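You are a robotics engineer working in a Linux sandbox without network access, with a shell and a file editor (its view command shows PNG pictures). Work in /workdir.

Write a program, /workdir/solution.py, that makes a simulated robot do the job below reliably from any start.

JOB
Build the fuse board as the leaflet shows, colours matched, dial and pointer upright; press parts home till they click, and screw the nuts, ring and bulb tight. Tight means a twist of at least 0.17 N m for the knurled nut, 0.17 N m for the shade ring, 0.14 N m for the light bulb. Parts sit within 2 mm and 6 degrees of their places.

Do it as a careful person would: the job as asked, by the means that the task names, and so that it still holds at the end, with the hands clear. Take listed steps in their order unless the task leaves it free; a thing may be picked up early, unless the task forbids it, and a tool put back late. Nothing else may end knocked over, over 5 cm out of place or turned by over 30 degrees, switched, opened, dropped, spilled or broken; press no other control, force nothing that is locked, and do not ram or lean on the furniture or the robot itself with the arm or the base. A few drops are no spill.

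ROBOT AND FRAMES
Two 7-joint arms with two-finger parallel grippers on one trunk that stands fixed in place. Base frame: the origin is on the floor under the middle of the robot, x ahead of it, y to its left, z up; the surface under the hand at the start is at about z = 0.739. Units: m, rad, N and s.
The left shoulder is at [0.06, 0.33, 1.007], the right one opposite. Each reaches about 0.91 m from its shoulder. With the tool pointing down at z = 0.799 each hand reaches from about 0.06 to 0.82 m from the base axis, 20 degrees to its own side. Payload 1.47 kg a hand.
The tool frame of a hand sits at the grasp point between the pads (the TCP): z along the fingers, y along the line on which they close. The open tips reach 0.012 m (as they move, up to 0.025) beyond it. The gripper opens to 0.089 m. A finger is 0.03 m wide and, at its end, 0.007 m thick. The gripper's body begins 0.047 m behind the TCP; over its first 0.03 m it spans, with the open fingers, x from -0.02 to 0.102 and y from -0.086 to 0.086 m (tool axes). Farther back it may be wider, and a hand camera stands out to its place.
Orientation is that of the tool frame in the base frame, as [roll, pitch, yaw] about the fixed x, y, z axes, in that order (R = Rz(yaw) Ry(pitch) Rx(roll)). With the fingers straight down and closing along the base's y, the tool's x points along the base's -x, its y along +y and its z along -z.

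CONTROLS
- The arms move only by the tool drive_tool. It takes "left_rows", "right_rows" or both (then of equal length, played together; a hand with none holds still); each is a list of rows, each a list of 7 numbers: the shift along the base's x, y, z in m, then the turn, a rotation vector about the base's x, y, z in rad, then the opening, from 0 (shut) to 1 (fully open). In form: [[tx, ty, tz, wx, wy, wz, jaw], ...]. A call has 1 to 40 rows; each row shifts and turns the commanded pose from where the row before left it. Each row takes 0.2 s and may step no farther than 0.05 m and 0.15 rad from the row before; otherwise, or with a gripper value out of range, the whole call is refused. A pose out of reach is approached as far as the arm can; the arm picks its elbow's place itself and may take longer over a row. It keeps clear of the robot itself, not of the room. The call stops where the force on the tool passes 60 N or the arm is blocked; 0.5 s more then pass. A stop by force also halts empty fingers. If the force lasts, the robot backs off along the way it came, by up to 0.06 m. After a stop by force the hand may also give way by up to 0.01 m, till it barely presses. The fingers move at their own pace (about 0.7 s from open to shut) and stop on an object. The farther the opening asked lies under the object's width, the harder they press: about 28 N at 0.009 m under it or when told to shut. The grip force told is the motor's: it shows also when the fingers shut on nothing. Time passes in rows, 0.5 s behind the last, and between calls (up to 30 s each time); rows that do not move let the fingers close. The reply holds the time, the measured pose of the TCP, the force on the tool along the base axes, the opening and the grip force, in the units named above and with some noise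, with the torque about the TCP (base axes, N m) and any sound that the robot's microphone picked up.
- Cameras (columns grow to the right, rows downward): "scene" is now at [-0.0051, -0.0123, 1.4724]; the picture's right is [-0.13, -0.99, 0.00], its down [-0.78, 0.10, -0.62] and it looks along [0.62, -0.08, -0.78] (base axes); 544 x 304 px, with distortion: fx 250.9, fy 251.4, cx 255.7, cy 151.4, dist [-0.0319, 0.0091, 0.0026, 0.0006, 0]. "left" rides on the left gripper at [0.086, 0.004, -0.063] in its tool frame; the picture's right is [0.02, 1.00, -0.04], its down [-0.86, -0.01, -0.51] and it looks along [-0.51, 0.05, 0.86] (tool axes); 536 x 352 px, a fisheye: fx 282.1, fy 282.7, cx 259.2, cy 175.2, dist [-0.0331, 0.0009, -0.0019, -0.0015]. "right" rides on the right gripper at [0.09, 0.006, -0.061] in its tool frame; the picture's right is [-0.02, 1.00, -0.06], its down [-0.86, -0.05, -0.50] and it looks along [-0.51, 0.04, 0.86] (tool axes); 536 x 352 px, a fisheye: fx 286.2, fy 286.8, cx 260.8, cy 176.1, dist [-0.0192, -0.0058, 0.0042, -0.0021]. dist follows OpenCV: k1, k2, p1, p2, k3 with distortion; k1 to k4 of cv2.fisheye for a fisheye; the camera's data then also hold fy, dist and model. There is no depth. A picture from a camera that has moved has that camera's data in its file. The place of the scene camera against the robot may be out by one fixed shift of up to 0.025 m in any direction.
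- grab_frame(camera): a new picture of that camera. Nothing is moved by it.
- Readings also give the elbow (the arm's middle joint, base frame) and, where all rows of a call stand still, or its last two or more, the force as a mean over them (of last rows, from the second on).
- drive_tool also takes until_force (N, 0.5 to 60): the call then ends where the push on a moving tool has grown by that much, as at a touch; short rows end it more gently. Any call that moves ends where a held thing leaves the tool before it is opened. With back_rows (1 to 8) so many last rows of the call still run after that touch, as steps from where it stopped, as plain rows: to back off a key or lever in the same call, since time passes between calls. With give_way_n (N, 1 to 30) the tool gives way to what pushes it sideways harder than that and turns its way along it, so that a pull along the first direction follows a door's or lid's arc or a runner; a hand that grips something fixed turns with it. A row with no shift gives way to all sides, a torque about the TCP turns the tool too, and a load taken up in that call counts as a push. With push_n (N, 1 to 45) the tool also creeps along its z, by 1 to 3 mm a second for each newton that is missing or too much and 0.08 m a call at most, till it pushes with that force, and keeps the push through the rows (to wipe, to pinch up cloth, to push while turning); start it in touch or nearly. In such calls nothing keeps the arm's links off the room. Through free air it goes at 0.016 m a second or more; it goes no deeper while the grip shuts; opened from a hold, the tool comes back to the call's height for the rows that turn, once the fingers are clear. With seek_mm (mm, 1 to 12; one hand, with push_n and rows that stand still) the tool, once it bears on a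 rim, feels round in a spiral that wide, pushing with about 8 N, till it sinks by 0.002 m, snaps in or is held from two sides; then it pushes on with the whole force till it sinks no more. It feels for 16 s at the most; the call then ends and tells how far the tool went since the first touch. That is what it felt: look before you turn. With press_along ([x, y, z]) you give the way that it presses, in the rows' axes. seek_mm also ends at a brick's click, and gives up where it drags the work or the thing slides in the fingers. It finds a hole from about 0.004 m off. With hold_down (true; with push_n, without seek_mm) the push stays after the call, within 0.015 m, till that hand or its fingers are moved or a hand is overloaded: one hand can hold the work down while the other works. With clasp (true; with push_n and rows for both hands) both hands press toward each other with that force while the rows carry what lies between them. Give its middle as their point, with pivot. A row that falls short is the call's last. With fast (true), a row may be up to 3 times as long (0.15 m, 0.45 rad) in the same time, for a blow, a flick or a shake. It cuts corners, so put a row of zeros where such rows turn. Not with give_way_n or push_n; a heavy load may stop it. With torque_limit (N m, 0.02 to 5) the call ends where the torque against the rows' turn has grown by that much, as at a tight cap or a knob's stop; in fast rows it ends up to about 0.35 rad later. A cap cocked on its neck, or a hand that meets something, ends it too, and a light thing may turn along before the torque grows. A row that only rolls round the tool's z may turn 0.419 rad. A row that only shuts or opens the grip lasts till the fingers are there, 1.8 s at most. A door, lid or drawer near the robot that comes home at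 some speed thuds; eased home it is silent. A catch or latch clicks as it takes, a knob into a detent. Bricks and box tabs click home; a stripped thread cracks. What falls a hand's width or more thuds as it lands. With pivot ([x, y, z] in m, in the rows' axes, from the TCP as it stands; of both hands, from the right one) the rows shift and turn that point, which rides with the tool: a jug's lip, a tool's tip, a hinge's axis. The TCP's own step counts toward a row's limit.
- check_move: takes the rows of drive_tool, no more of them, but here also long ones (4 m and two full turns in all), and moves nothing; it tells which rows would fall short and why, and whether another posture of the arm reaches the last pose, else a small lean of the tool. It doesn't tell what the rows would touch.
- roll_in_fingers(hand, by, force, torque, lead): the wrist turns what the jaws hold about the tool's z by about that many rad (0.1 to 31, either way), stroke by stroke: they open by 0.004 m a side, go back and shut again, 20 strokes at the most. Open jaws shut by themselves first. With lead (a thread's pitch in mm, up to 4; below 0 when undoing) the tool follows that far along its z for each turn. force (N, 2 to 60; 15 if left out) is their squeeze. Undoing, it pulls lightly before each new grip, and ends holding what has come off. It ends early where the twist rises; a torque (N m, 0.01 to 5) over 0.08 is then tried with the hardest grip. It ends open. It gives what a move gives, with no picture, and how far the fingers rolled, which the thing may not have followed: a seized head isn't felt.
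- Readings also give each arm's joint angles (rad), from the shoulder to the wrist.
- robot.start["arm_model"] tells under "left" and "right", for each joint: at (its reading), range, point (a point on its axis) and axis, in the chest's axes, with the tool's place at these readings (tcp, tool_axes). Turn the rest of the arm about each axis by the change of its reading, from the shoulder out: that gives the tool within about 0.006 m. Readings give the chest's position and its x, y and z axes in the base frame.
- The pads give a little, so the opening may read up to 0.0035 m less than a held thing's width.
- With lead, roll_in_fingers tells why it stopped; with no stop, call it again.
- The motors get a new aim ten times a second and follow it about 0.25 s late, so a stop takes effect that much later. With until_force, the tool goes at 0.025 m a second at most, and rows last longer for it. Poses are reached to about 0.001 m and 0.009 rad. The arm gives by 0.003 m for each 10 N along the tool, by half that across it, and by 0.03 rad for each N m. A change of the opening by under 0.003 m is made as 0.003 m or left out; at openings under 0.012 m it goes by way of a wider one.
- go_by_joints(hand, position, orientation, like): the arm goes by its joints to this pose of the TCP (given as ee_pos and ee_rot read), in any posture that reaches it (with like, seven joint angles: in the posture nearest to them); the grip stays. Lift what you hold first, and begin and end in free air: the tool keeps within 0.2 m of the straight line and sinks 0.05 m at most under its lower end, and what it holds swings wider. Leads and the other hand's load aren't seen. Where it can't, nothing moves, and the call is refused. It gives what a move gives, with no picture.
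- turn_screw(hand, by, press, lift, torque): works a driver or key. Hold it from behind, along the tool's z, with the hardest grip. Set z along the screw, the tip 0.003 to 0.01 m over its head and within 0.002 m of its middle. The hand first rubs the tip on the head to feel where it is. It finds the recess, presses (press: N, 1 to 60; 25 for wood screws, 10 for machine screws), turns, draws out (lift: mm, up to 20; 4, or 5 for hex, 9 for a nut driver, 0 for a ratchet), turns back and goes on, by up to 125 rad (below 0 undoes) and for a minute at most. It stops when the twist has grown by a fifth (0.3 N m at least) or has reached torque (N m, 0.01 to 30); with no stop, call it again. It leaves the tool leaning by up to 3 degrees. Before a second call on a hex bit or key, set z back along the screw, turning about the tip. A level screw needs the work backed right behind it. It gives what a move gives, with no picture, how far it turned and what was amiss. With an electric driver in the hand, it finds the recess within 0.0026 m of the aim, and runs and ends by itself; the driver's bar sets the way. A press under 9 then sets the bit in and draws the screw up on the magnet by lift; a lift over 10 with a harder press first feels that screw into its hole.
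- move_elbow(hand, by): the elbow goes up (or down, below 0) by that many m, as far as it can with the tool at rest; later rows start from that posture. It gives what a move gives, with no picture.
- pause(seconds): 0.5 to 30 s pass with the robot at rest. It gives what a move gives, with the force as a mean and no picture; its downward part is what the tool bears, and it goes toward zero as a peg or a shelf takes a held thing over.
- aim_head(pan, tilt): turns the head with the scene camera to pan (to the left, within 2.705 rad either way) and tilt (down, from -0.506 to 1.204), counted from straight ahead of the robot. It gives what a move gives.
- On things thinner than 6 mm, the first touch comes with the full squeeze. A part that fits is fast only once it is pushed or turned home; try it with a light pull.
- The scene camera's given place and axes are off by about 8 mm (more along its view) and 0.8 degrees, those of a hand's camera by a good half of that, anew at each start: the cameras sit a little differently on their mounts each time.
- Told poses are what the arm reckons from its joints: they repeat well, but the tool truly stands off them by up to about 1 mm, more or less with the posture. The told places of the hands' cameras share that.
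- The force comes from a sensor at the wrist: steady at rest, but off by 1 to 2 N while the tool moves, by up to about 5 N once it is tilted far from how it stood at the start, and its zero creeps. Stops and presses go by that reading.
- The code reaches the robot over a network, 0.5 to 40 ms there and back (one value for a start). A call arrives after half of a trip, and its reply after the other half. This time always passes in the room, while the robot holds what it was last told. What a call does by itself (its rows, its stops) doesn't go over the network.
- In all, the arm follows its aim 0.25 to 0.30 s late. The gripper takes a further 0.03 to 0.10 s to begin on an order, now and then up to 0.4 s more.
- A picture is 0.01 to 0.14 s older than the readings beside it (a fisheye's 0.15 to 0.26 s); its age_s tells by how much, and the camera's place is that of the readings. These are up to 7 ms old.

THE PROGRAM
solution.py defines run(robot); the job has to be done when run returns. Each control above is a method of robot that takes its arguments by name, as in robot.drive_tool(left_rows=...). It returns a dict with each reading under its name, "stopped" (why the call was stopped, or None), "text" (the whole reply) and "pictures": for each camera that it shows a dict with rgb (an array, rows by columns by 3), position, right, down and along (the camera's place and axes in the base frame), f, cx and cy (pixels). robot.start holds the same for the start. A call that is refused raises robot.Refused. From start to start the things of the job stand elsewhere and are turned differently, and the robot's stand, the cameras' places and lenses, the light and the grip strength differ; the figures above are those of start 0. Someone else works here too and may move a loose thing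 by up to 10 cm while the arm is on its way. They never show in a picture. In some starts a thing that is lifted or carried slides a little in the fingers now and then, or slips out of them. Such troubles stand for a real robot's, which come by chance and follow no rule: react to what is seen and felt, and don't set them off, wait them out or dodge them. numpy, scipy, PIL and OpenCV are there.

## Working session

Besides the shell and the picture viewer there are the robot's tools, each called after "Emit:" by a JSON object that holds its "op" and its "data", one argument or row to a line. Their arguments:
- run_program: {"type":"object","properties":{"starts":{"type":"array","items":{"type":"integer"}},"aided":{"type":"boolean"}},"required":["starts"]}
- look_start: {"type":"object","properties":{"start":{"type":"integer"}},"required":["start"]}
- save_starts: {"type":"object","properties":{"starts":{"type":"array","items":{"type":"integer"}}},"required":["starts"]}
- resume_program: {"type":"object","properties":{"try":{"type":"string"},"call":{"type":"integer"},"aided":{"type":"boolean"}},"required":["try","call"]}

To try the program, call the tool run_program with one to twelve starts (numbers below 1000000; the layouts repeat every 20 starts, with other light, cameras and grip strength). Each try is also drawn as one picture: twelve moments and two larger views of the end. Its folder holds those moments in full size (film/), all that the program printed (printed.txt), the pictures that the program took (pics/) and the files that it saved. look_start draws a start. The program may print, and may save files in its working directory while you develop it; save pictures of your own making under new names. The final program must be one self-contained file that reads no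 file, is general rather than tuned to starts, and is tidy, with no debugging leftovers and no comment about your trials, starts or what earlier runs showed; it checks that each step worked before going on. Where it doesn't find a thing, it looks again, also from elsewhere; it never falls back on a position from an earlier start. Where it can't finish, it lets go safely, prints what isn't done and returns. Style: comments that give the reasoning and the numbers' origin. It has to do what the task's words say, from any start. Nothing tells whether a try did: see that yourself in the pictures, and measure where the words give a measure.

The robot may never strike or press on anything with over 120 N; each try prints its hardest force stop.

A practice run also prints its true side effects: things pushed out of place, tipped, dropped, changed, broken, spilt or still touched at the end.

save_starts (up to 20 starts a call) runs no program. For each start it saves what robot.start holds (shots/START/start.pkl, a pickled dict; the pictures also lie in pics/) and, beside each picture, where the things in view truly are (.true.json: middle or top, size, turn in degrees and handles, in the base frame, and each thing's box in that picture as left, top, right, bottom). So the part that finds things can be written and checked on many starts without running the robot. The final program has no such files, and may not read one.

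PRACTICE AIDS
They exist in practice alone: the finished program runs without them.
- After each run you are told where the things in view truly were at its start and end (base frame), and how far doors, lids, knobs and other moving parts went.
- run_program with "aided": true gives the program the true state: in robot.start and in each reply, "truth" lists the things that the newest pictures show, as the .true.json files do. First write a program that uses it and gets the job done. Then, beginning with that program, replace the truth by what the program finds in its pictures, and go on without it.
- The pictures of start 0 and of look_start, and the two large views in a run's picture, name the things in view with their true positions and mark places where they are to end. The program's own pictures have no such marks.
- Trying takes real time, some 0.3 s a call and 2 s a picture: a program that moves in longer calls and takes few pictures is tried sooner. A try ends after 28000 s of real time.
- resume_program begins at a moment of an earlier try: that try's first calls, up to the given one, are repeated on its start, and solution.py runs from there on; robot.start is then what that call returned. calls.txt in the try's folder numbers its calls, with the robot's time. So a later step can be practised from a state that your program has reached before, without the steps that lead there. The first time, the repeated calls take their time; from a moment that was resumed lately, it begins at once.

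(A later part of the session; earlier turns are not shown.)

```bash
cd /workdir; cat dev/base.py; echo ------; cat solution.py; ls pics v runs/005_start5; nproc; free -m
```

```text
import numpy as np, cv2, pickle, os, sys, time
from scipy.spatial.transform import Rotation as Rot
def rot(v): return Rot.from_rotvec(np.asarray(v,float)).as_matrix()
def rz(a): return rot([0,0,a])
def ry(a): return rot([0,a,0])
def rx(a): return rot([a,0,0])
DOWN=np.diag([-1.,1,-1])
LOG=[]
class Arm:
    def __init__(s,robot,name):
        s.r=robot; s.n=name; s.take(robot.start); s.sync(); s.jaw=min(1,s.gap/0.089)
    def take(s,rep):
        s.rep=rep
        s.p=np.array(rep[s.n+'_ee_pos']); s.R=Rot.from_euler('xyz',rep[s.n+'_ee_rot']).as_matrix()
        s.f=np.array(rep[s.n+'_ft_force']); s.t=np.array(rep[s.n+'_torque']); s.gap=rep[s.n+'_finger_gap']; s.q=np.array(rep[s.n+'_joint angles'])
        return rep
    def sync(s): s.cp=s.p.copy(); s.cR=s.R.copy()
    def rows(s,p=None,R=None,jaw=None,step=0.04,turn=0.14):
        p=s.cp if p is None else np.array(p,float); R=s.cR if R is None else R
        if jaw is not None: s.jaw=jaw
        d=p-s.cp; w=Rot.from_matrix(R@s.cR.T).as_rotvec()
        n=max(1,int(np.ceil(max(np.linalg.norm(d)/step,np.linalg.norm(w)/turn))))
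        s.cp=p; s.cR=R
        return [[*map(float,d/n),*map(float,w/n),float(s.jaw)]]*n
    def drive(s,rows,**k):
        for i in range(0,len(rows),40):
            rep=s.take(s.r.drive_tool(**{s.n+'_rows':rows[i:i+40]},**k))
            if rep['stopped']: print('STOP',rep['stopped']); s.sync(); break
        return rep
    def go(s,p=None,R=None,jaw=None,step=0.04,turn=0.14,**k):
        rep=s.drive(s.rows(p,R,jaw,step,turn),**k)
        print(s.n,'at',s.p.round(4),'err mm',((s.p-s.cp)*1000).round(2),'deg',np.degrees(Rot.from_matrix(s.R@s.cR.T).as_rotvec()).round(2),'q',s.q,'f',s.f,'gap',s.gap,'t',rep['clock'])
        return rep
    def snap(s,tag=''):
        s.r.pause(seconds=0.5)
        rep=s.r.grab_frame(camera=s.n)
        LOG.append((tag,rep)); return rep
def dump(): pickle.dump(LOG,open('log.pkl','wb'))
def skew(a): return np.array([[0,-a[2],a[1]],[a[2],0,-a[0]],[-a[1],a[0],0]])
class Kin:
    def __init__(s,start,name):
        m=start['arm_model'][name]; c=np.array(start['chest position'])
        s.q0=np.array(m['at']); s.lo,s.hi=np.array(m['range']).T
        s.pt=np.array(m['point'])+c; s.ax=np.array(m['axis']); s.ax/=np.linalg.norm(s.ax,axis=1)[:,None]
        s.tcp=np.array(m['tcp'])+c; s.R0=np.array(m['tool_axes']).T
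        s.K=np.array([skew(a) for a in s.ax]); s.K2=s.K@s.K
    def fk(s,q):
        d=(q-s.q0)[:,None,None]; Rs=np.eye(3)+np.sin(d)*s.K+(1-np.cos(d))*s.K2
        R=np.eye(3); t=np.zeros(3); P=np.zeros((7,3)); A=np.zeros((7,3))
        for i in range(7):
            P[i]=R@s.pt[i]+t; A[i]=R@s.ax[i]; R=R@Rs[i]; t=P[i]-R@s.pt[i]
        return R@s.tcp+t,R@s.R0,P,A
    def ik(s,p,R,q,it=60):
        q=np.array(q,float)
        for k in range(it):
            p1,R1,P,A=s.fk(q)
            e=np.r_[p-p1,0.3*Rot.from_matrix(R@R1.T).as_rotvec()]
            J=np.vstack([np.cross(A,p1-P).T,0.3*A.T])
            Ji=J.T@np.linalg.inv(J@J.T+(1e-5+0.05*e@e)*np.eye(6))
            g=np.zeros(7); g[2]=-0.3*q[2]*(k<it-15)
            dq=Ji@e+g-Ji@J@g
            q=np.clip(q+dq*min(1,0.5/np.abs(dq).max()),s.lo+0.03,s.hi-0.03); q[3]=max(q[3],0.42)
        return q,np.linalg.norm(e)
    def solve(s,p,R,q):
        best=None
        for q7 in (q[6],0,-2.2,2.2):
            qq,e=s.ik(p,R,np.r_[q[0],0.4,0,1.4,0,1.3,q7])
            if e<5e-4 and (best is None or np.abs(qq-q).sum()<np.abs(best-q).sum()): best=qq
        return best
def cam_in_tool(start,n):
    c=start['pictures'][n]; R=Rot.from_euler('xyz',start[n+'_ee_rot']).as_matrix()
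    return R.T@(c['position']-np.array(start[n+'_ee_pos'])),R.T@np.array([c['right'],c['down'],c['along']]).T
class Cam:
    def __init__(s,c):
        s.rgb=c['rgb']; s.p=np.array(c['position'],float); s.R=np.array([c['right'],c['down'],c['along']],float).T
        s.f=np.array([c['f'],c['fy']]); s.c=np.array([c['cx'],c['cy']]); s.d=np.array(c['dist']); s.fish=c['model']=='fisheye'
    def proj(s,P):
        X=(np.asarray(P)-s.p)@s.R
        if s.fish:
            r=np.hypot(X[...,0],X[...,1])+1e-12; t=np.arctan2(r,X[...,2]); t2=t*t; k=s.d
            return X[...,:2]*(t*(1+t2*(k[0]+t2*(k[1]+t2*(k[2]+t2*k[3]))))/r)[...,None]*s.f+s.c
        x,y=X[...,0]/X[...,2],X[...,1]/X[...,2]; r2=x*x+y*y; k1,k2,p1,p2,k3=s.d; g=1+r2*(k1+r2*(k2+r2*k3))
        return np.stack([x*g+2*p1*x*y+p2*(r2+2*x*x),y*g+p1*(r2+2*y*y)+2*p2*x*y],-1)*s.f+s.c
------
import numpy as np, cv2, pickle, os, sys, time
from scipy.spatial.transform import Rotation as Rot
def rot(v): return Rot.from_rotvec(np.asarray(v,float)).as_matrix()
def rz(a): return rot([0,0,a])
def ry(a): return rot([0,a,0])
def rx(a): return rot([a,0,0])
DOWN=np.diag([-1.,1,-1])
LOG=[]
class Arm:
    def __init__(s,robot,name):
        s.r=robot; s.n=name; s.take(robot.start); s.sync(); s.jaw=min(1,s.gap/0.089)
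    def take(s,rep):
        s.rep=rep
        s.p=np.array(rep[s.n+'_ee_pos']); s.R=Rot.from_euler('xyz',rep[s.n+'_ee_rot']).as_matrix()
        s.f=np.array(rep[s.n+'_ft_force']); s.t=np.array(rep[s.n+'_torque']); s.gap=rep[s.n+'_finger_gap']; s.q=np.array(rep[s.n+'_joint angles'])
        return rep
    def sync(s): s.cp=s.p.copy(); s.cR=s.R.copy()
    def rows(s,p=None,R=None,jaw=None,step=0.04,turn=0.14):
        p=s.cp if p is None else np.array(p,float); R=s.cR if R is None else R
        if jaw is not None: s.jaw=jaw
        d=p-s.cp; w=Rot.from_matrix(R@s.cR.T).as_rotvec()
        n=max(1,int(np.ceil(max(np.linalg.norm(d)/step,np.linalg.norm(w)/turn))))
        s.cp=p; s.cR=R
        return [[*map(float,d/n),*map(float,w/n),float(s.jaw)]]*n
    def drive(s,rows,**k):
        for i in range(0,len(rows),40):
            rep=s.take(s.r.drive_tool(**{s.n+'_rows':rows[i:i+40]},**k))
            if rep['stopped']: print('STOP',rep['stopped']); s.sync(); break
        return rep
    def go(s,p=None,R=None,jaw=None,step=0.04,turn=0.14,**k):
        rep=s.drive(s.rows(p,R,jaw,step,turn),**k)
        print(s.n,'at',s.p.round(4),'err mm',((s.p-s.cp)*1000).round(2),'deg',np.degrees(Rot.from_matrix(s.R@s.cR.T).as_rotvec()).round(2),'q',s.q,'f',s.f,'gap',s.gap,'t',rep['clock'])
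        return rep
    def snap(s,tag=''):
        s.r.pause(seconds=0.5)
        rep=s.r.grab_frame(camera=s.n)
        LOG.append((tag,rep)); return rep
def dump(): pickle.dump(LOG,open('log.pkl','wb'))
def skew(a): return np.array([[0,-a[2],a[1]],[a[2],0,-a[0]],[-a[1],a[0],0]])
class Kin:
    def __init__(s,start,name):
        m=start['arm_model'][name]; c=np.array(start['chest position'])
        s.q0=np.array(m['at']); s.lo,s.hi=np.array(m['range']).T
        s.pt=np.array(m['point'])+c; s.ax=np.array(m['axis']); s.ax/=np.linalg.norm(s.ax,axis=1)[:,None]
        s.tcp=np.array(m['tcp'])+c; s.R0=np.array(m['tool_axes']).T
        s.K=np.array([skew(a) for a in s.ax]); s.K2=s.K@s.K
    def fk(s,q):
        d=(q-s.q0)[:,None,None]; Rs=np.eye(3)+np.sin(d)*s.K+(1-np.cos(d))*s.K2
        R=np.eye(3); t=np.zeros(3); P=np.zeros((7,3)); A=np.zeros((7,3))
        for i in range(7):
            P[i]=R@s.pt[i]+t; A[i]=R@s.ax[i]; R=R@Rs[i]; t=P[i]-R@s.pt[i]
        return R@s.tcp+t,R@s.R0,P,A
    def ik(s,p,R,q,it=60):
        q=np.array(q,float)
        for k in range(it):
            p1,R1,P,A=s.fk(q)
            e=np.r_[p-p1,0.3*Rot.from_matrix(R@R1.T).as_rotvec()]
            J=np.vstack([np.cross(A,p1-P).T,0.3*A.T])
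            Ji=J.T@np.linalg.inv(J@J.T+(1e-5+0.05*e@e)*np.eye(6))
            g=np.zeros(7); g[2]=-0.3*q[2]*(k<it-15)
            dq=Ji@e+g-Ji@J@g
            q=np.clip(q+dq*min(1,0.5/np.abs(dq).max()),s.lo+0.03,s.hi-0.03); q[3]=max(q[3],0.42)
        return q,np.linalg.norm(e)
    def solve(s,p,R,q):
        best=None
        for q7 in (q[6],0,-2.2,2.2):
            qq,e=s.ik(p,R,np.r_[q[0],0.4,0,1.4,0,1.3,q7])
            if e<5e-4 and (best is None or np.abs(qq-q).sum()<np.abs(best-q).sum()): best=qq
        return best
def cam_in_tool(start,n):
    c=start['pictures'][n]; R=Rot.from_euler('xyz',start[n+'_ee_rot']).as_matrix()
    return R.T@(c['position']-np.array(start[n+'_ee_pos'])),R.T@np.array([c['right'],c['down'],c['along']]).T
class Cam:
    def __init__(s,c):
        s.rgb=c['rgb']; s.p=np.array(c['position'],float); s.R=np.array([c['right'],c['down'],c['along']],float).T
        s.f=np.array([c['f'],c['fy']]); s.c=np.array([c['cx'],c['cy']]); s.d=np.array(c['dist']); s.fish=c['model']=='fisheye'
    def proj(s,P):
        X=(np.asarray(P)-s.p)@s.R
        if s.fish:
            r=np.hypot(X[...,0],X[...,1])+1e-12; t=np.arctan2(r,X[...,2]); t2=t*t; k=s.d
            return X[...,:2]*(t*(1+t2*(k[0]+t2*(k[1]+t2*(k[2]+t2*k[3]))))/r)[...,None]*s.f+s.c
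        x,y=X[...,0]/X[...,2],X[...,1]/X[...,2]; r2=x*x+y*y; k1,k2,p1,p2,k3=s.d; g=1+r2*(k1+r2*(k2+r2*k3))
        return np.stack([x*g+2*p1*x*y+p2*(r2+2*x*x),y*g+p1*(r2+2*y*y)+2*p2*x*y],-1)*s.f+s.c
def run(robot):
    t0=time.time()
    L=Arm(robot,'left'); A=Arm(robot,'right'); K=Kin(robot.start,'right')
    cp,cR=cam_in_tool(robot.start,'right')
    L.go([0.3,0.25,1.2],ry(-0.5)@DOWN)
    robot.aim_head(pan=-2.0,tilt=0.0); robot.grab_frame(camera='scene')
    L.go([0.45,0.25,1.4],ry(-1.7)@DOWN); robot.grab_frame(camera='left')
    five=abs(A.p[2]-1.028)<0.01
    if five:
        zt=0.732; B=(0.596,-0.096)
        T=dict(link=(.481,-.425),knob=(.461,-.36),base=(.513,-.513),bulb=(.598,-.402),carrier=(.363,-.139),bush=(.342,-.195),lamp=(.36,.121))
    else:
        zt=0.735; B=(0.443,0.147)
        T=dict(holder=(.525,-.15),nut=(.49,-.272),block=(.554,-.061),ring=(.622,-.26),meter=(.672,-.328),stand=(.74,-.242))
    def view(tag,X,az,el,d,roll=0):
        az,el=np.radians([az,el])
        al=np.array([np.cos(el)*np.cos(az),np.cos(el)*np.sin(az),-np.sin(el)]); ri=np.array([-np.sin(az),np.cos(az),0])
        Rc=np.array([ri,np.cross(al,ri),al]).T@rz(roll); R=Rc@cR.T
        while True:
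            p=X-al*d-R@cp
            if p[2]>zt+0.08 and (X-al*d)[2]>zt+0.1: break
            d+=0.005
        q=K.solve(p,R,A.q)
        if q is None: return False
        try:
            A.sync()
            if A.p[2]<zt+.14: A.drive(A.rows(A.p+[0,0,0.07]))
            q2,e=K.ik(p+[0,0,.06],R,q)
            if e>1e-3: return False
            rep=A.take(robot.go_by_joints(hand='right',position=list(p+[0,0,.06]),orientation=list(Rot.from_matrix(R).as_euler('xyz')),like=list(q2)))
            print(tag,'dq',(A.q-q2).round(2),rep['stopped'],round(time.time()-t0))
            A.sync(); A.go(p,R); rep=A.snap(tag); LOG[-1]+= (A.rep,)
            return True
        except robot.Refused as e: print('refused',e)
    for az,el,d in ((0,80,.3),(50,70,.25),(-50,80,.28),(100,80,.3),(170,90,.3),(30,45,.25),(80,45,.25),(-100,90,.3),(45,100,.25)):
        view('board',np.array([*B,zt+.03]),az,el,d)
    if five:
        for X in ((.57,-.22),(.60,-.1),(.56,.03),(.67,-.2),(.67,0)):
            view('bdet',np.array([*X,zt+.035]),20,85,.15); view('bdet',np.array([*X,zt+.035]),30,40,.15)
    for n,xy in T.items():
        X=np.array([*xy,zt+0.012]); a0=np.degrees(np.arctan2(X[1]+.33,X[0]-.06))
        for az,el in ((0,90),(0,35),(70,40),(-70,40),(150,55),(-150,55)):
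            view(n,X,a0+az,el,.12)
    seen={}
    for l in LOG:
        for t in l[1].get('truth',[]): seen[t['name'],str(t.get('centre'))]=t
    for t in seen.values(): print(t)
    dump()
pics:

runs/005_start5:
calls.txt
film
film.png
log.pkl
pics
printed.txt
solution.py

v:
a.png
c33.png
c5.png
l.png
m0.png
m12.png
m16.png
m4.png
m8.png
r.png
s.png
2
               total        used        free      shared  buff/cache   available
Mem:            3983         284        3690          13         227        3699
Swap:              0           0           0
```

View /workdir/runs/006_start0/pics/000_scene.png

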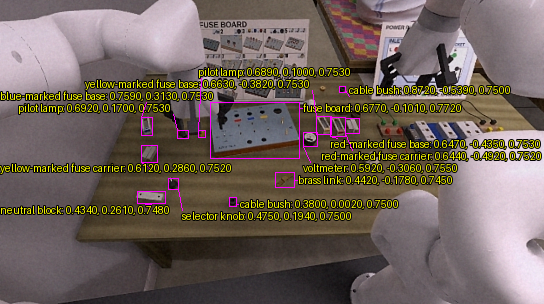

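View /workdir/runs/005_start5/film.png

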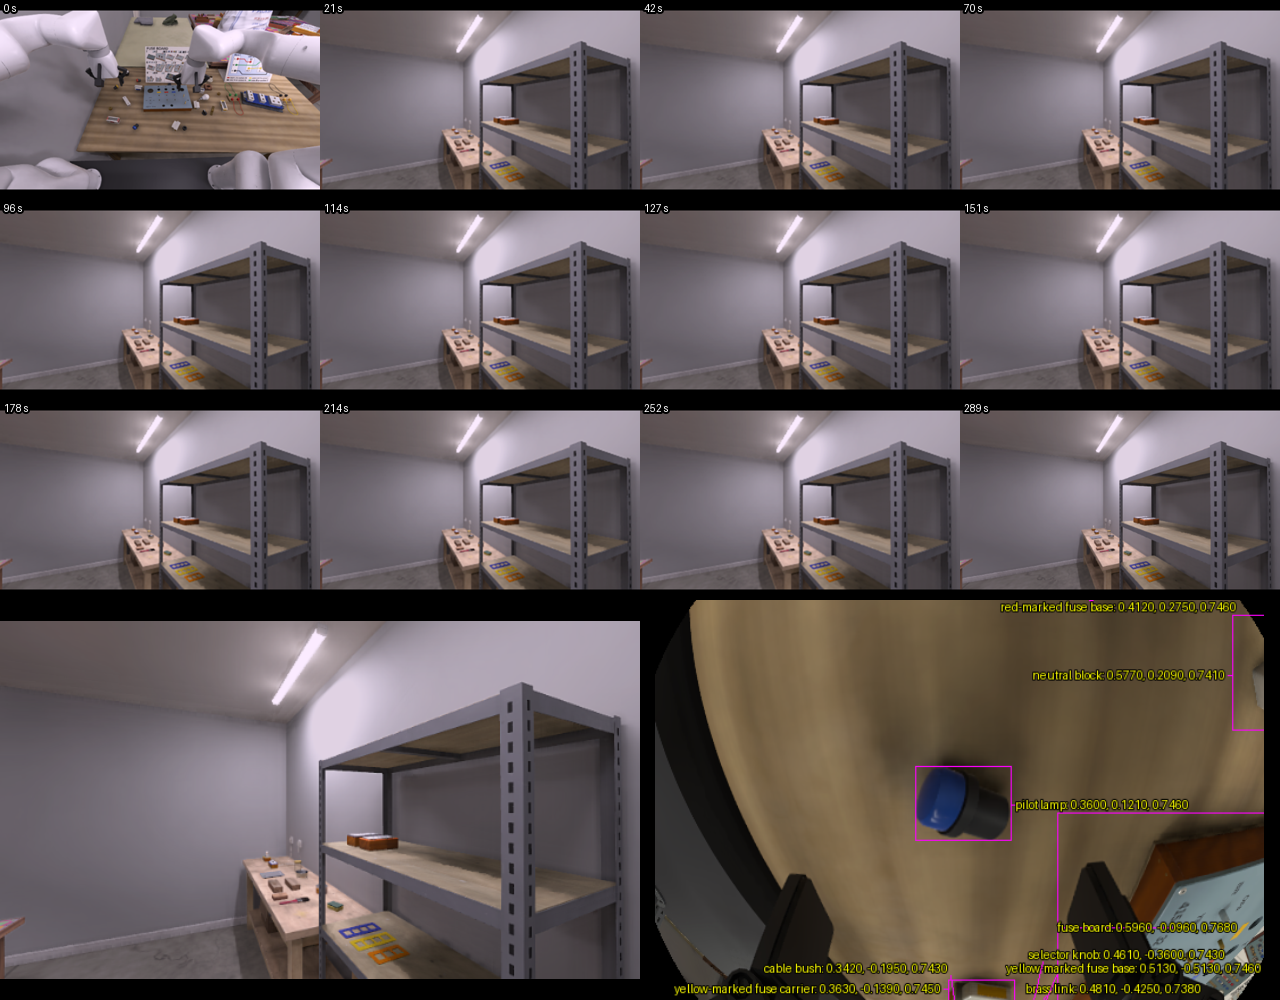

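```bash
cd /workdir; ls shots/1/pics; python3 - <<'E'
import cv2,numpy as np
ims=[]
for s in range(20):
    i=cv2.imread(f'shots/{s}/pics/000_scene.png')[10:280,60:460]
    cv2.putText(i,str(s),(3,16),0,0.6,(0,255,255),2); ims.append(i)
M=np.vstack([np.hstack(ims[r*4:r*4+4]) for r in range(5)])
cv2.imwrite('v/a.png',M)
E
cat shots/1/pics/000_scene.true.json | head -c 1500
```

```text
000_left.json
000_left.png
000_left.true.json
000_right.json
000_right.png
000_right.true.json
000_scene.json
000_scene.png
000_scene.true.json
{"time_s": 0.0, "things": [{"name": "fuse board", "centre": [0.624, 0.03, 0.772], "size": [0.333, 0.222, 0.07], "yaw": -79.0, "tilt": 0, "foot_top_z": [0.737, 0.806], "box": [227, 115, 303, 166]}, {"name": "neutral block", "centre": [0.388, -0.012, 0.746], "size": [0.026, 0.089, 0.018], "yaw": 41.0, "tilt": 0, "foot_top_z": [0.737, 0.755], "box": [266, 173, 284, 191]}, {"name": "brass link", "centre": [0.445, -0.11, 0.743], "size": [0.016, 0.085, 0.012], "yaw": -175.0, "tilt": 0, "foot_top_z": [0.737, 0.749], "box": [286, 167, 305, 173]}, {"name": "yellow-marked fuse base", "centre": [0.579, 0.359, 0.751], "size": [0.032, 0.079, 0.028], "yaw": 0.0, "tilt": 0, "foot_top_z": [0.737, 0.765], "box": [186, 146, 205, 155]}, {"name": "yellow-marked fuse carrier", "centre": [0.507, -0.351, 0.75], "size": [0.026, 0.064, 0.04], "yaw": -119.0, "tilt": 90, "foot_top_z": [0.737, 0.763], "box": [339, 147, 351, 160]}, {"name": "pilot lamp", "centre": [0.762, 0.25, 0.751], "size": [0.029, 0.029, 0.038], "yaw": -44.0, "tilt": 79, "foot_top_z": [0.733, 0.769]}, {"name": "red-marked fuse base", "centre": [0.357, 0.338, 0.751], "size": [0.032, 0.079, 0.028], "yaw": 130.0, "tilt": 0, "foot_top_z": [0.737, 0.765], "box": [182, 183, 200, 203]}, {"name": "red-marked fuse carrier",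 "centre": [0.797, 0.344, 0.75], "size": [0.026, 0.064, 0.04], "yaw": -107.0, "tilt": 90, "foot_top_z": [0.737, 0.763], "box": [201, 115, 209, 125]}, {"name": "pilot lamp", "centre": [0.477, 0.356, 0.751], "size": [0.029, 0
```

View /workdir/v/a.png

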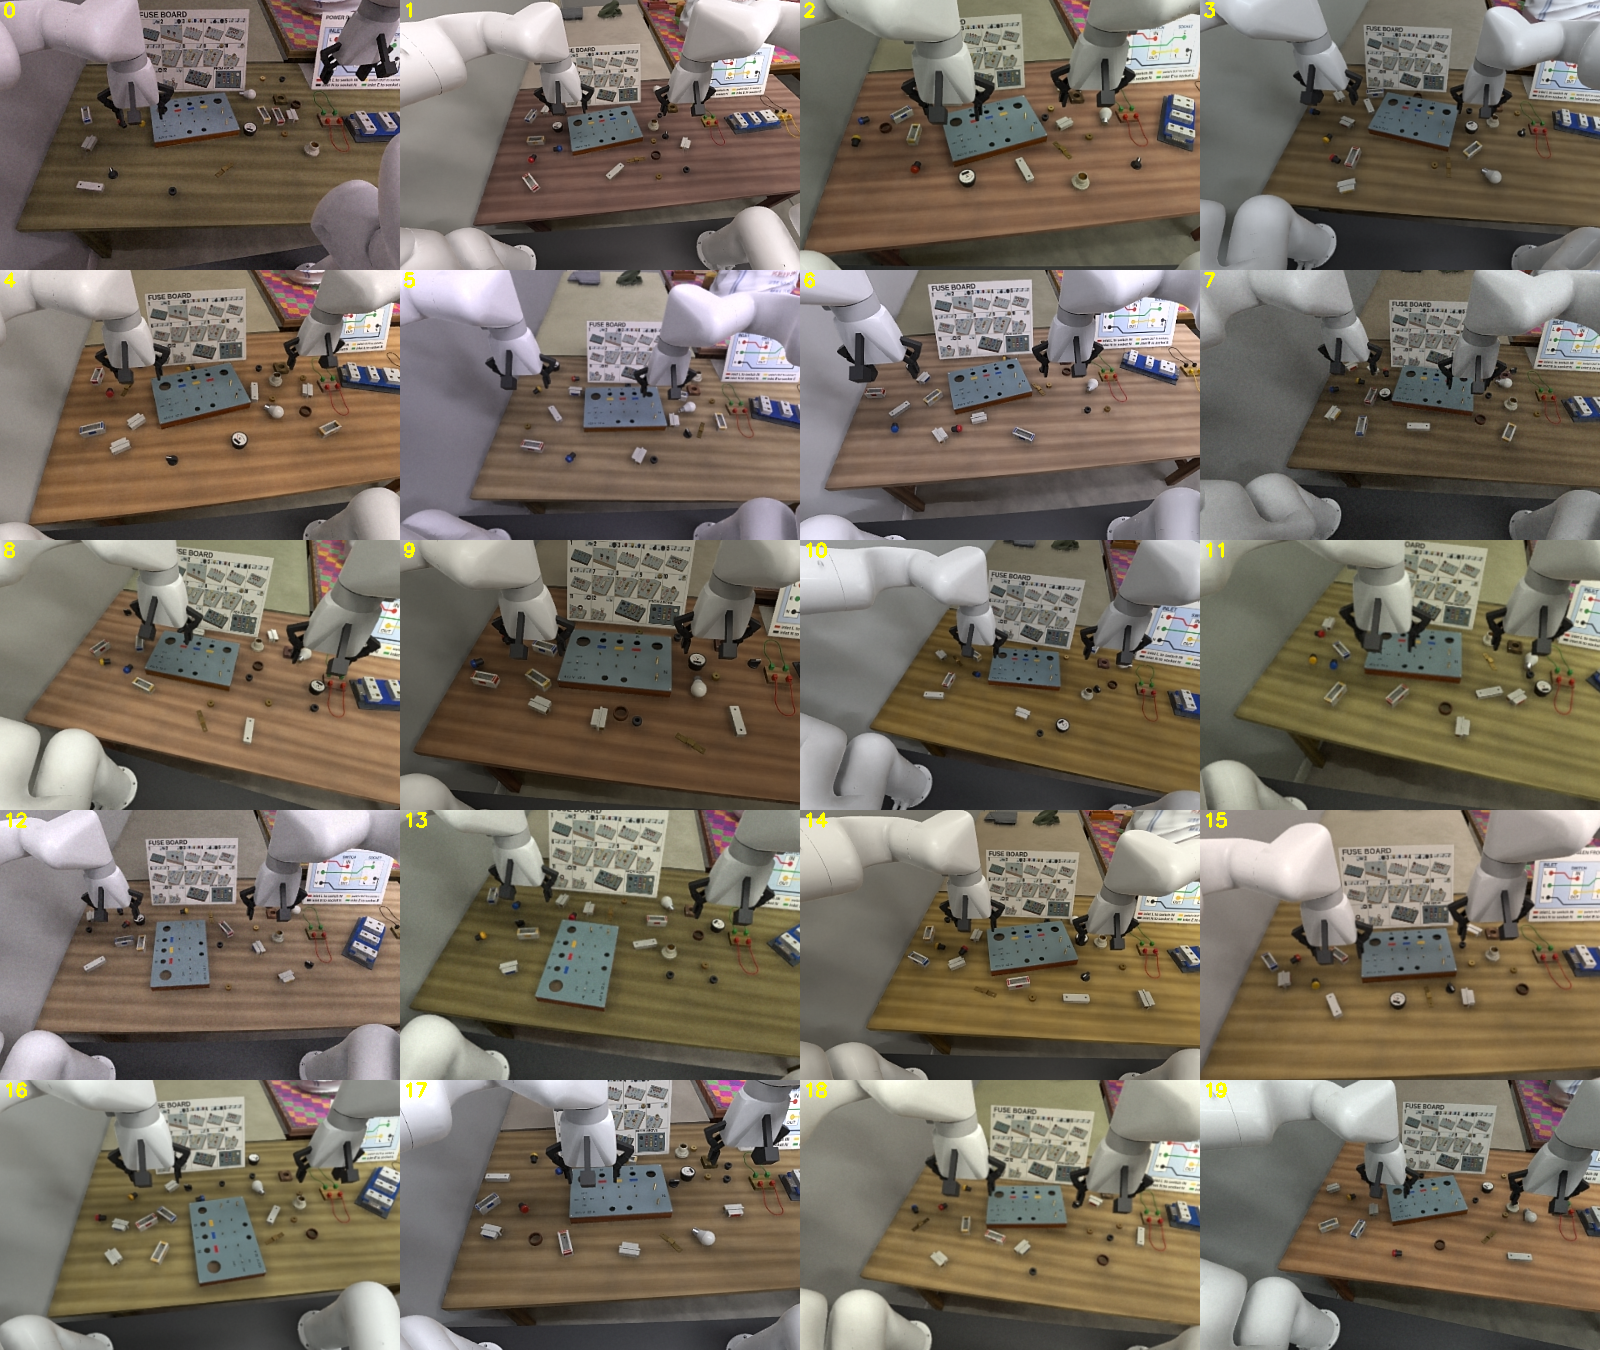

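```bash
cd /workdir; for s in 5 33; do grep "^{'name" runs/005_start$s/printed.txt | sed "s/'box.*//" | cut -c1-200; echo; done; python3 - <<'E'
import pickle
L=pickle.load(open('/workdir/runs/005_start5/log.pkl','rb'))
print(L[3][2]['text']); print(L[3][2].keys())
for s in (5,33):
    st=pickle.load(open(f'/workdir/shots/{s}/start.pkl','rb')); print(st['right_ee_pos'],st['left_ee_pos'])
E
```

```text
{'name': 'fuse board', 'centre': [0.596, -0.096, 0.768], 'size': [0.345, 0.23, 0.072], 'yaw': -90.0, 'tilt': 0, 'foot_top_z': [0.732, 0.804]}
{'name': 'neutral block', 'centre': [0.577, 0.209, 0.741], 'size': [0.027, 0.092, 0.019], 'yaw': -57.0, 'tilt': 0, 'foot_top_z': [0.732, 0.751]}
{'name': 'brass link', 'centre': [0.481, -0.425, 0.738], 'size': [0.017, 0.088, 0.013], 'yaw': -119.0, 'tilt': 0, 'foot_top_z': [0.732, 0.744]}
{'name': 'yellow-marked fuse base', 'centre': [0.513, -0.513, 0.746], 'size': [0.033, 0.081, 0.029], 'yaw': 84.0, 'tilt': 0, 'foot_top_z': [0.732, 0.761]}
{'name': 'yellow-marked fuse carrier', 'centre': [0.363, -0.139, 0.745], 'size': [0.027, 0.066, 0.041], 'yaw': 59.0, 'tilt': 90, 'foot_top_z': [0.732, 0.759]}
{'name': 'pilot lamp', 'centre': [0.723, 0.315, 0.746], 'size': [0.03, 0.03, 0.039], 'yaw': 132.0, 'tilt': 79, 'foot_top_z': [0.728, 0.765]}
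{'name': 'red-marked fuse base', 'centre': [0.412, 0.275, 0.746], 'size': [0.033, 0.081, 0.029], 'yaw': 169.0, 'tilt': 0, 'foot_top_z': [0.732, 0.761]}
{'name': 'red-marked fuse carrier', 'centre': [0.526, -0.315, 0.745], 'size': [0.027, 0.066, 0.041], 'yaw': -97.0, 'tilt': 90, 'foot_top_z': [0.732, 0.759]}
{'name': 'pilot lamp', 'centre': [0.805, 0.134, 0.746], 'size': [0.03, 0.03, 0.039], 'yaw': -73.0, 'tilt': 79, 'foot_top_z': [0.728, 0.765]}
{'name': 'blue-marked fuse base', 'centre': [0.679, -0.371, 0.746], 'size': [0.033, 0.081, 0.029], 'yaw': 160.0, 'tilt': 0, 'foot_top_z': [0.732, 0.761]}
{'name': 'blue-marked fuse carrier', 'centre': [0.715, 0.128, 0.745], 'size': [0.027, 0.066, 0.041], 'yaw': 173.0, 'tilt': 90, 'foot_top_z': [0.732, 0.759]}
{'name': 'pilot lamp', 'centre': [0.36, 0.121, 0.746], 'size': [0.03, 0.03, 0.039], 'yaw': -35.0, 'tilt': 79, 'foot_top_z': [0.728, 0.765]}
{'name': 'voltmeter', 'centre': [0.903, 0.252, 0.749], 'size': [0.056, 0.056, 0.035], 'yaw': -70.0, 'tilt': 0, 'foot_top_z': [0.732, 0.767]}
{'name': 'selector knob', 'centre': [0.461, -0.36, 0.743], 'size': [0.035, 0.038, 0.023], 'yaw': -75.0, 'tilt': 0, 'foot_top_z': [0.732, 0.755]}
{'name': 'cable bush', 'centre': [0.748, -0.133, 0.743], 'size': [0.028, 0.027, 0.022], 'yaw': -167.0, 'tilt': 0, 'foot_top_z': [0.732, 0.754]}
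{'name': 'cable bush', 'centre': [0.342, -0.195, 0.743], 'size': [0.028, 0.027, 0.022], 'yaw': 9.0, 'tilt': 0, 'foot_top_z': [0.732, 0.754]}

{'name': 'fuse board', 'centre': [0.443, 0.147, 0.768], 'size': [0.315, 0.21, 0.066], 'yaw': -1.0, 'tilt': 0, 'foot_top_z': [0.735, 0.801]}
{'name': 'neutral block', 'centre': [0.554, -0.061, 0.744], 'size': [0.025, 0.084, 0.017], 'yaw': 19.0, 'tilt': 0, 'foot_top_z': [0.735, 0.752]}
{'name': 'brass link', 'centre': [0.694, 0.08, 0.741], 'size': [0.015, 0.08, 0.011], 'yaw': -87.0, 'tilt': 0, 'foot_top_z': [0.735, 0.747]}
{'name': 'blue-marked fuse base', 'centre': [0.714, 0.575, 0.749], 'size': [0.031, 0.075, 0.027], 'yaw': 103.0, 'tilt': 0, 'foot_top_z': [0.735, 0.762]}
{'name': 'blue-marked fuse carrier', 'centre': [0.387, 0.38, 0.748], 'size': [0.025, 0.06, 0.038], 'yaw': -154.0, 'tilt': 90, 'foot_top_z': [0.735, 0.76]}
{'name': 'pilot lamp', 'centre': [0.677, 0.459, 0.749], 'size': [0.028, 0.028, 0.036], 'yaw': -8.0, 'tilt': 79, 'foot_top_z': [0.732, 0.766]}
{'name': 'red-marked fuse base', 'centre': [0.668, -0.1, 0.749], 'size': [0.031, 0.075, 0.027], 'yaw': 6.0, 'tilt': 0, 'foot_top_z': [0.735, 0.762]}
{'name': 'red-marked fuse carrier', 'centre': [0.695, 0.165, 0.748], 'size': [0.025, 0.06, 0.038], 'yaw': -92.0, 'tilt': 90, 'foot_top_z': [0.735, 0.76]}
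{'name': 'pilot lamp', 'centre': [0.645, 0.22, 0.749], 'size': [0.028, 0.028, 0.036], 'yaw': -11.0, 'tilt': 79, 'foot_top_z': [0.732, 0.766]}
{'name': 'yellow-marked fuse base', 'centre': [0.54, 0.364, 0.749], 'size': [0.031, 0.075, 0.027], 'yaw': 12.0, 'tilt': 0, 'foot_top_z': [0.735, 0.762]}
{'name': 'yellow-marked fuse carrier', 'centre': [0.728, 0.283, 0.748], 'size': [0.025, 0.06, 0.038], 'yaw': 77.0, 'tilt': 90, 'foot_top_z': [0.735, 0.76]}
{'name': 'pilot lamp', 'centre': [0.501, 0.535, 0.749], 'size': [0.028, 0.028, 0.036], 'yaw': 122.0, 'tilt': 79, 'foot_top_z': [0.732, 0.766]}
{'name': 'selector knob', 'centre': [0.589, 0.415, 0.746], 'size': [0.033, 0.034, 0.021], 'yaw': 5.0, 'tilt': 0, 'foot_top_z': [0.735, 0.756]}
{'name': 'knurled nut', 'centre': [0.489, -0.268, 0.744], 'size': [0.024, 0.024, 0.017], 'yaw': 142.0, 'tilt': 0, 'foot_top_z': [0.735, 0.752]}
{'name': 'knurled nut', 'centre': [0.76, 0.032, 0.744], 'size': [0.024, 0.024, 0.017], 'yaw': 143.0, 'tilt': 0, 'foot_top_z': [0.735, 0.752]}
{'name': 'lamp holder', 'centre': [0.524, -0.146, 0.758], 'size': [0.052, 0.052, 0.045], 'yaw': -149.0, 'tilt': 0, 'foot_top_z': [0.735, 0.78]}
{'name': 'voltmeter', 'centre': [0.672, -0.328, 0.751], 'size': [0.052, 0.052, 0.032], 'yaw': 140.0, 'tilt': 0, 'foot_top_z': [0.735, 0.767]}
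{'name': 'cable bush', 'centre': [0.435, -0.29, 0.745], 'size': [0.026, 0.025, 0.021], 'yaw': 29.0, 'tilt': 0, 'foot_top_z': [0.735, 0.756]}
{'name': 'cable bush', 'centre': [0.433, -0.149, 0.745], 'size': [0.026, 0.025, 0.021], 'yaw': -72.0, 'tilt': 0, 'foot_top_z': [0.735, 0.756]}
{'name': 'shade ring', 'centre': [0.625, -0.257, 0.743], 'size': [0.041, 0.041, 0.015], 'yaw': -144.0, 'tilt': 0, 'foot_top_z': [0.735, 0.75]}
{'name': 'light bulb', 'centre': [0.769, -0.165, 0.754], 'size': [0.043, 0.043, 0.071], 'yaw': -93.0, 'tilt': 78, 'foot_top_z': [0.718, 0.79]}
{'name': 'red plug', 'centre': [0.607, -0.388, 0.753], 'size': [0.012, 0.014, 0.027], 'yaw': 94.0, 'tilt': 0, 'foot_top_z': [0.739, 0.766]}
{'name': 'green plug', 'centre': [0.648, -0.388, 0.753], 'size': [0.012, 0.014, 0.027], 'yaw': -89.0, 'tilt': 0, 'foot_top_z': [0.739, 0.766]}
{'name': 'red lead', 'centre': [0.535, -0.42, 0.744], 'corners': [[0.485, -0.416, 0.737], [0.493, -0.449, 0.737], [0.597, -0.431, 0.758], [0.596, -0.389, 0.758]], 'top_z': 0.759}
{'name': 'red plug', 'centre': [0.608, -0.431, 0.753], 'size': [0.012, 0.014, 0.027], 'yaw': 91.0, 'tilt': 0, 'foot_top_z': [0.739, 0.766]}
{'name': 'green plug', 'centre': [0.648, -0.431, 0.753], 'size': [0.012, 0.014, 0.027], 'yaw': -95.0, 'tilt': 0, 'foot_top_z': [0.739, 0.766]}
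{'name': 'green lead', 'centre': [0.736, -0.419, 0.743], 'corners': [[0.659, -0.431, 0.759], [0.796, -0.447, 0.737], [0.799, -0.413, 0.737], [0.659, -0.387, 0.758]], 'top_z': 0.759}
{'name': 'clamped power plate', 'centre': [0.658, -0.652, 0.76], 'size': [0.263, 0.121, 0.049], 'yaw': -53.0, 'tilt': 0, 'foot_top_z': [0.735, 0.784]}
{'name': 'fuse board leaflet', 'centre': [0.909, 0.13, 0.878], 'size': [0.453, 0.208, 0.286], 'yaw': -89.0, 'tilt': 0, 'foot_top_z': [0.735, 1.022]}
{'name': 'wiring chart', 'centre': [0.919, -0.61, 0.865], 'size': [0.41, 0.188, 0.259], 'yaw': -89.0, 'tilt': 0, 'foot_top_z': [0.735, 0.994]}

clock: 33.3
left_ee_pos: [0.4136, 0.2133, 1.1646]
left_ee_rot: [-3.14, 0.44, 3.136]
left_ft_force: [-0.1, 0.1, 0.2]
left_torque: [-0.01, 0.0, 0.0]
left_finger_gap: 0.0888
left_grasp_force: 0.2
left_joint angles: [0.185, -0.663, 0.148, 2.199, -0.044, 1.182, -2.817]
left_elbow: [-0.0792, 0.348, 1.27]
right_ee_pos: [0.5581, -0.0851, 0.9631]
right_ee_rot: [-3.095, -0.545, -0.15]
right_ft_force: [-0.1, -0.1, 0.3]
right_torque: [0.05, -0.01, 0.05]
right_finger_gap: 0.0888
right_grasp_force: 0.0
right_joint angles: [0.48, 0.037, 0.037, 2.18, -0.595, 0.532, 1.112]
right_elbow: [0.1152, -0.299, 1.2981]
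right joints allow a turn about the tool's z of: [1.92, -4.189]
chest position: [-0.0001, 0.0, 1.0069]
chest axes: [[1.0, 0.0, 0.0], [0.0, 1.0, 0.0], [0.0, 0.0, 1.0]]
head pan, tilt: [-2.0, 0.0]
hardest press of base, trunk or arm so far: 36 N
stops so far: 2
dict_keys(['stopped', 'text', 'clock', 'left_ee_pos', 'left_ee_rot', 'left_ft_force', 'left_torque', 'left_finger_gap', 'left_grasp_force', 'left_joint angles', 'left_elbow', 'right_ee_pos', 'right_ee_rot', 'right_ft_force', 'right_torque', 'right_finger_gap', 'right_grasp_force', 'right_joint angles', 'right_elbow', "right joints allow a turn about the tool's z of", 'chest position', 'chest axes', 'head pan, tilt', 'hardest press of base, trunk or arm so far', 'stops so far', 'truth', 'pictures'])
[0.4281, -0.1757, 1.028] [0.4182, 0.1975, 1.0773]
[0.4189, -0.1958, 1.0734] [0.4232, 0.1873, 1.0796]
```

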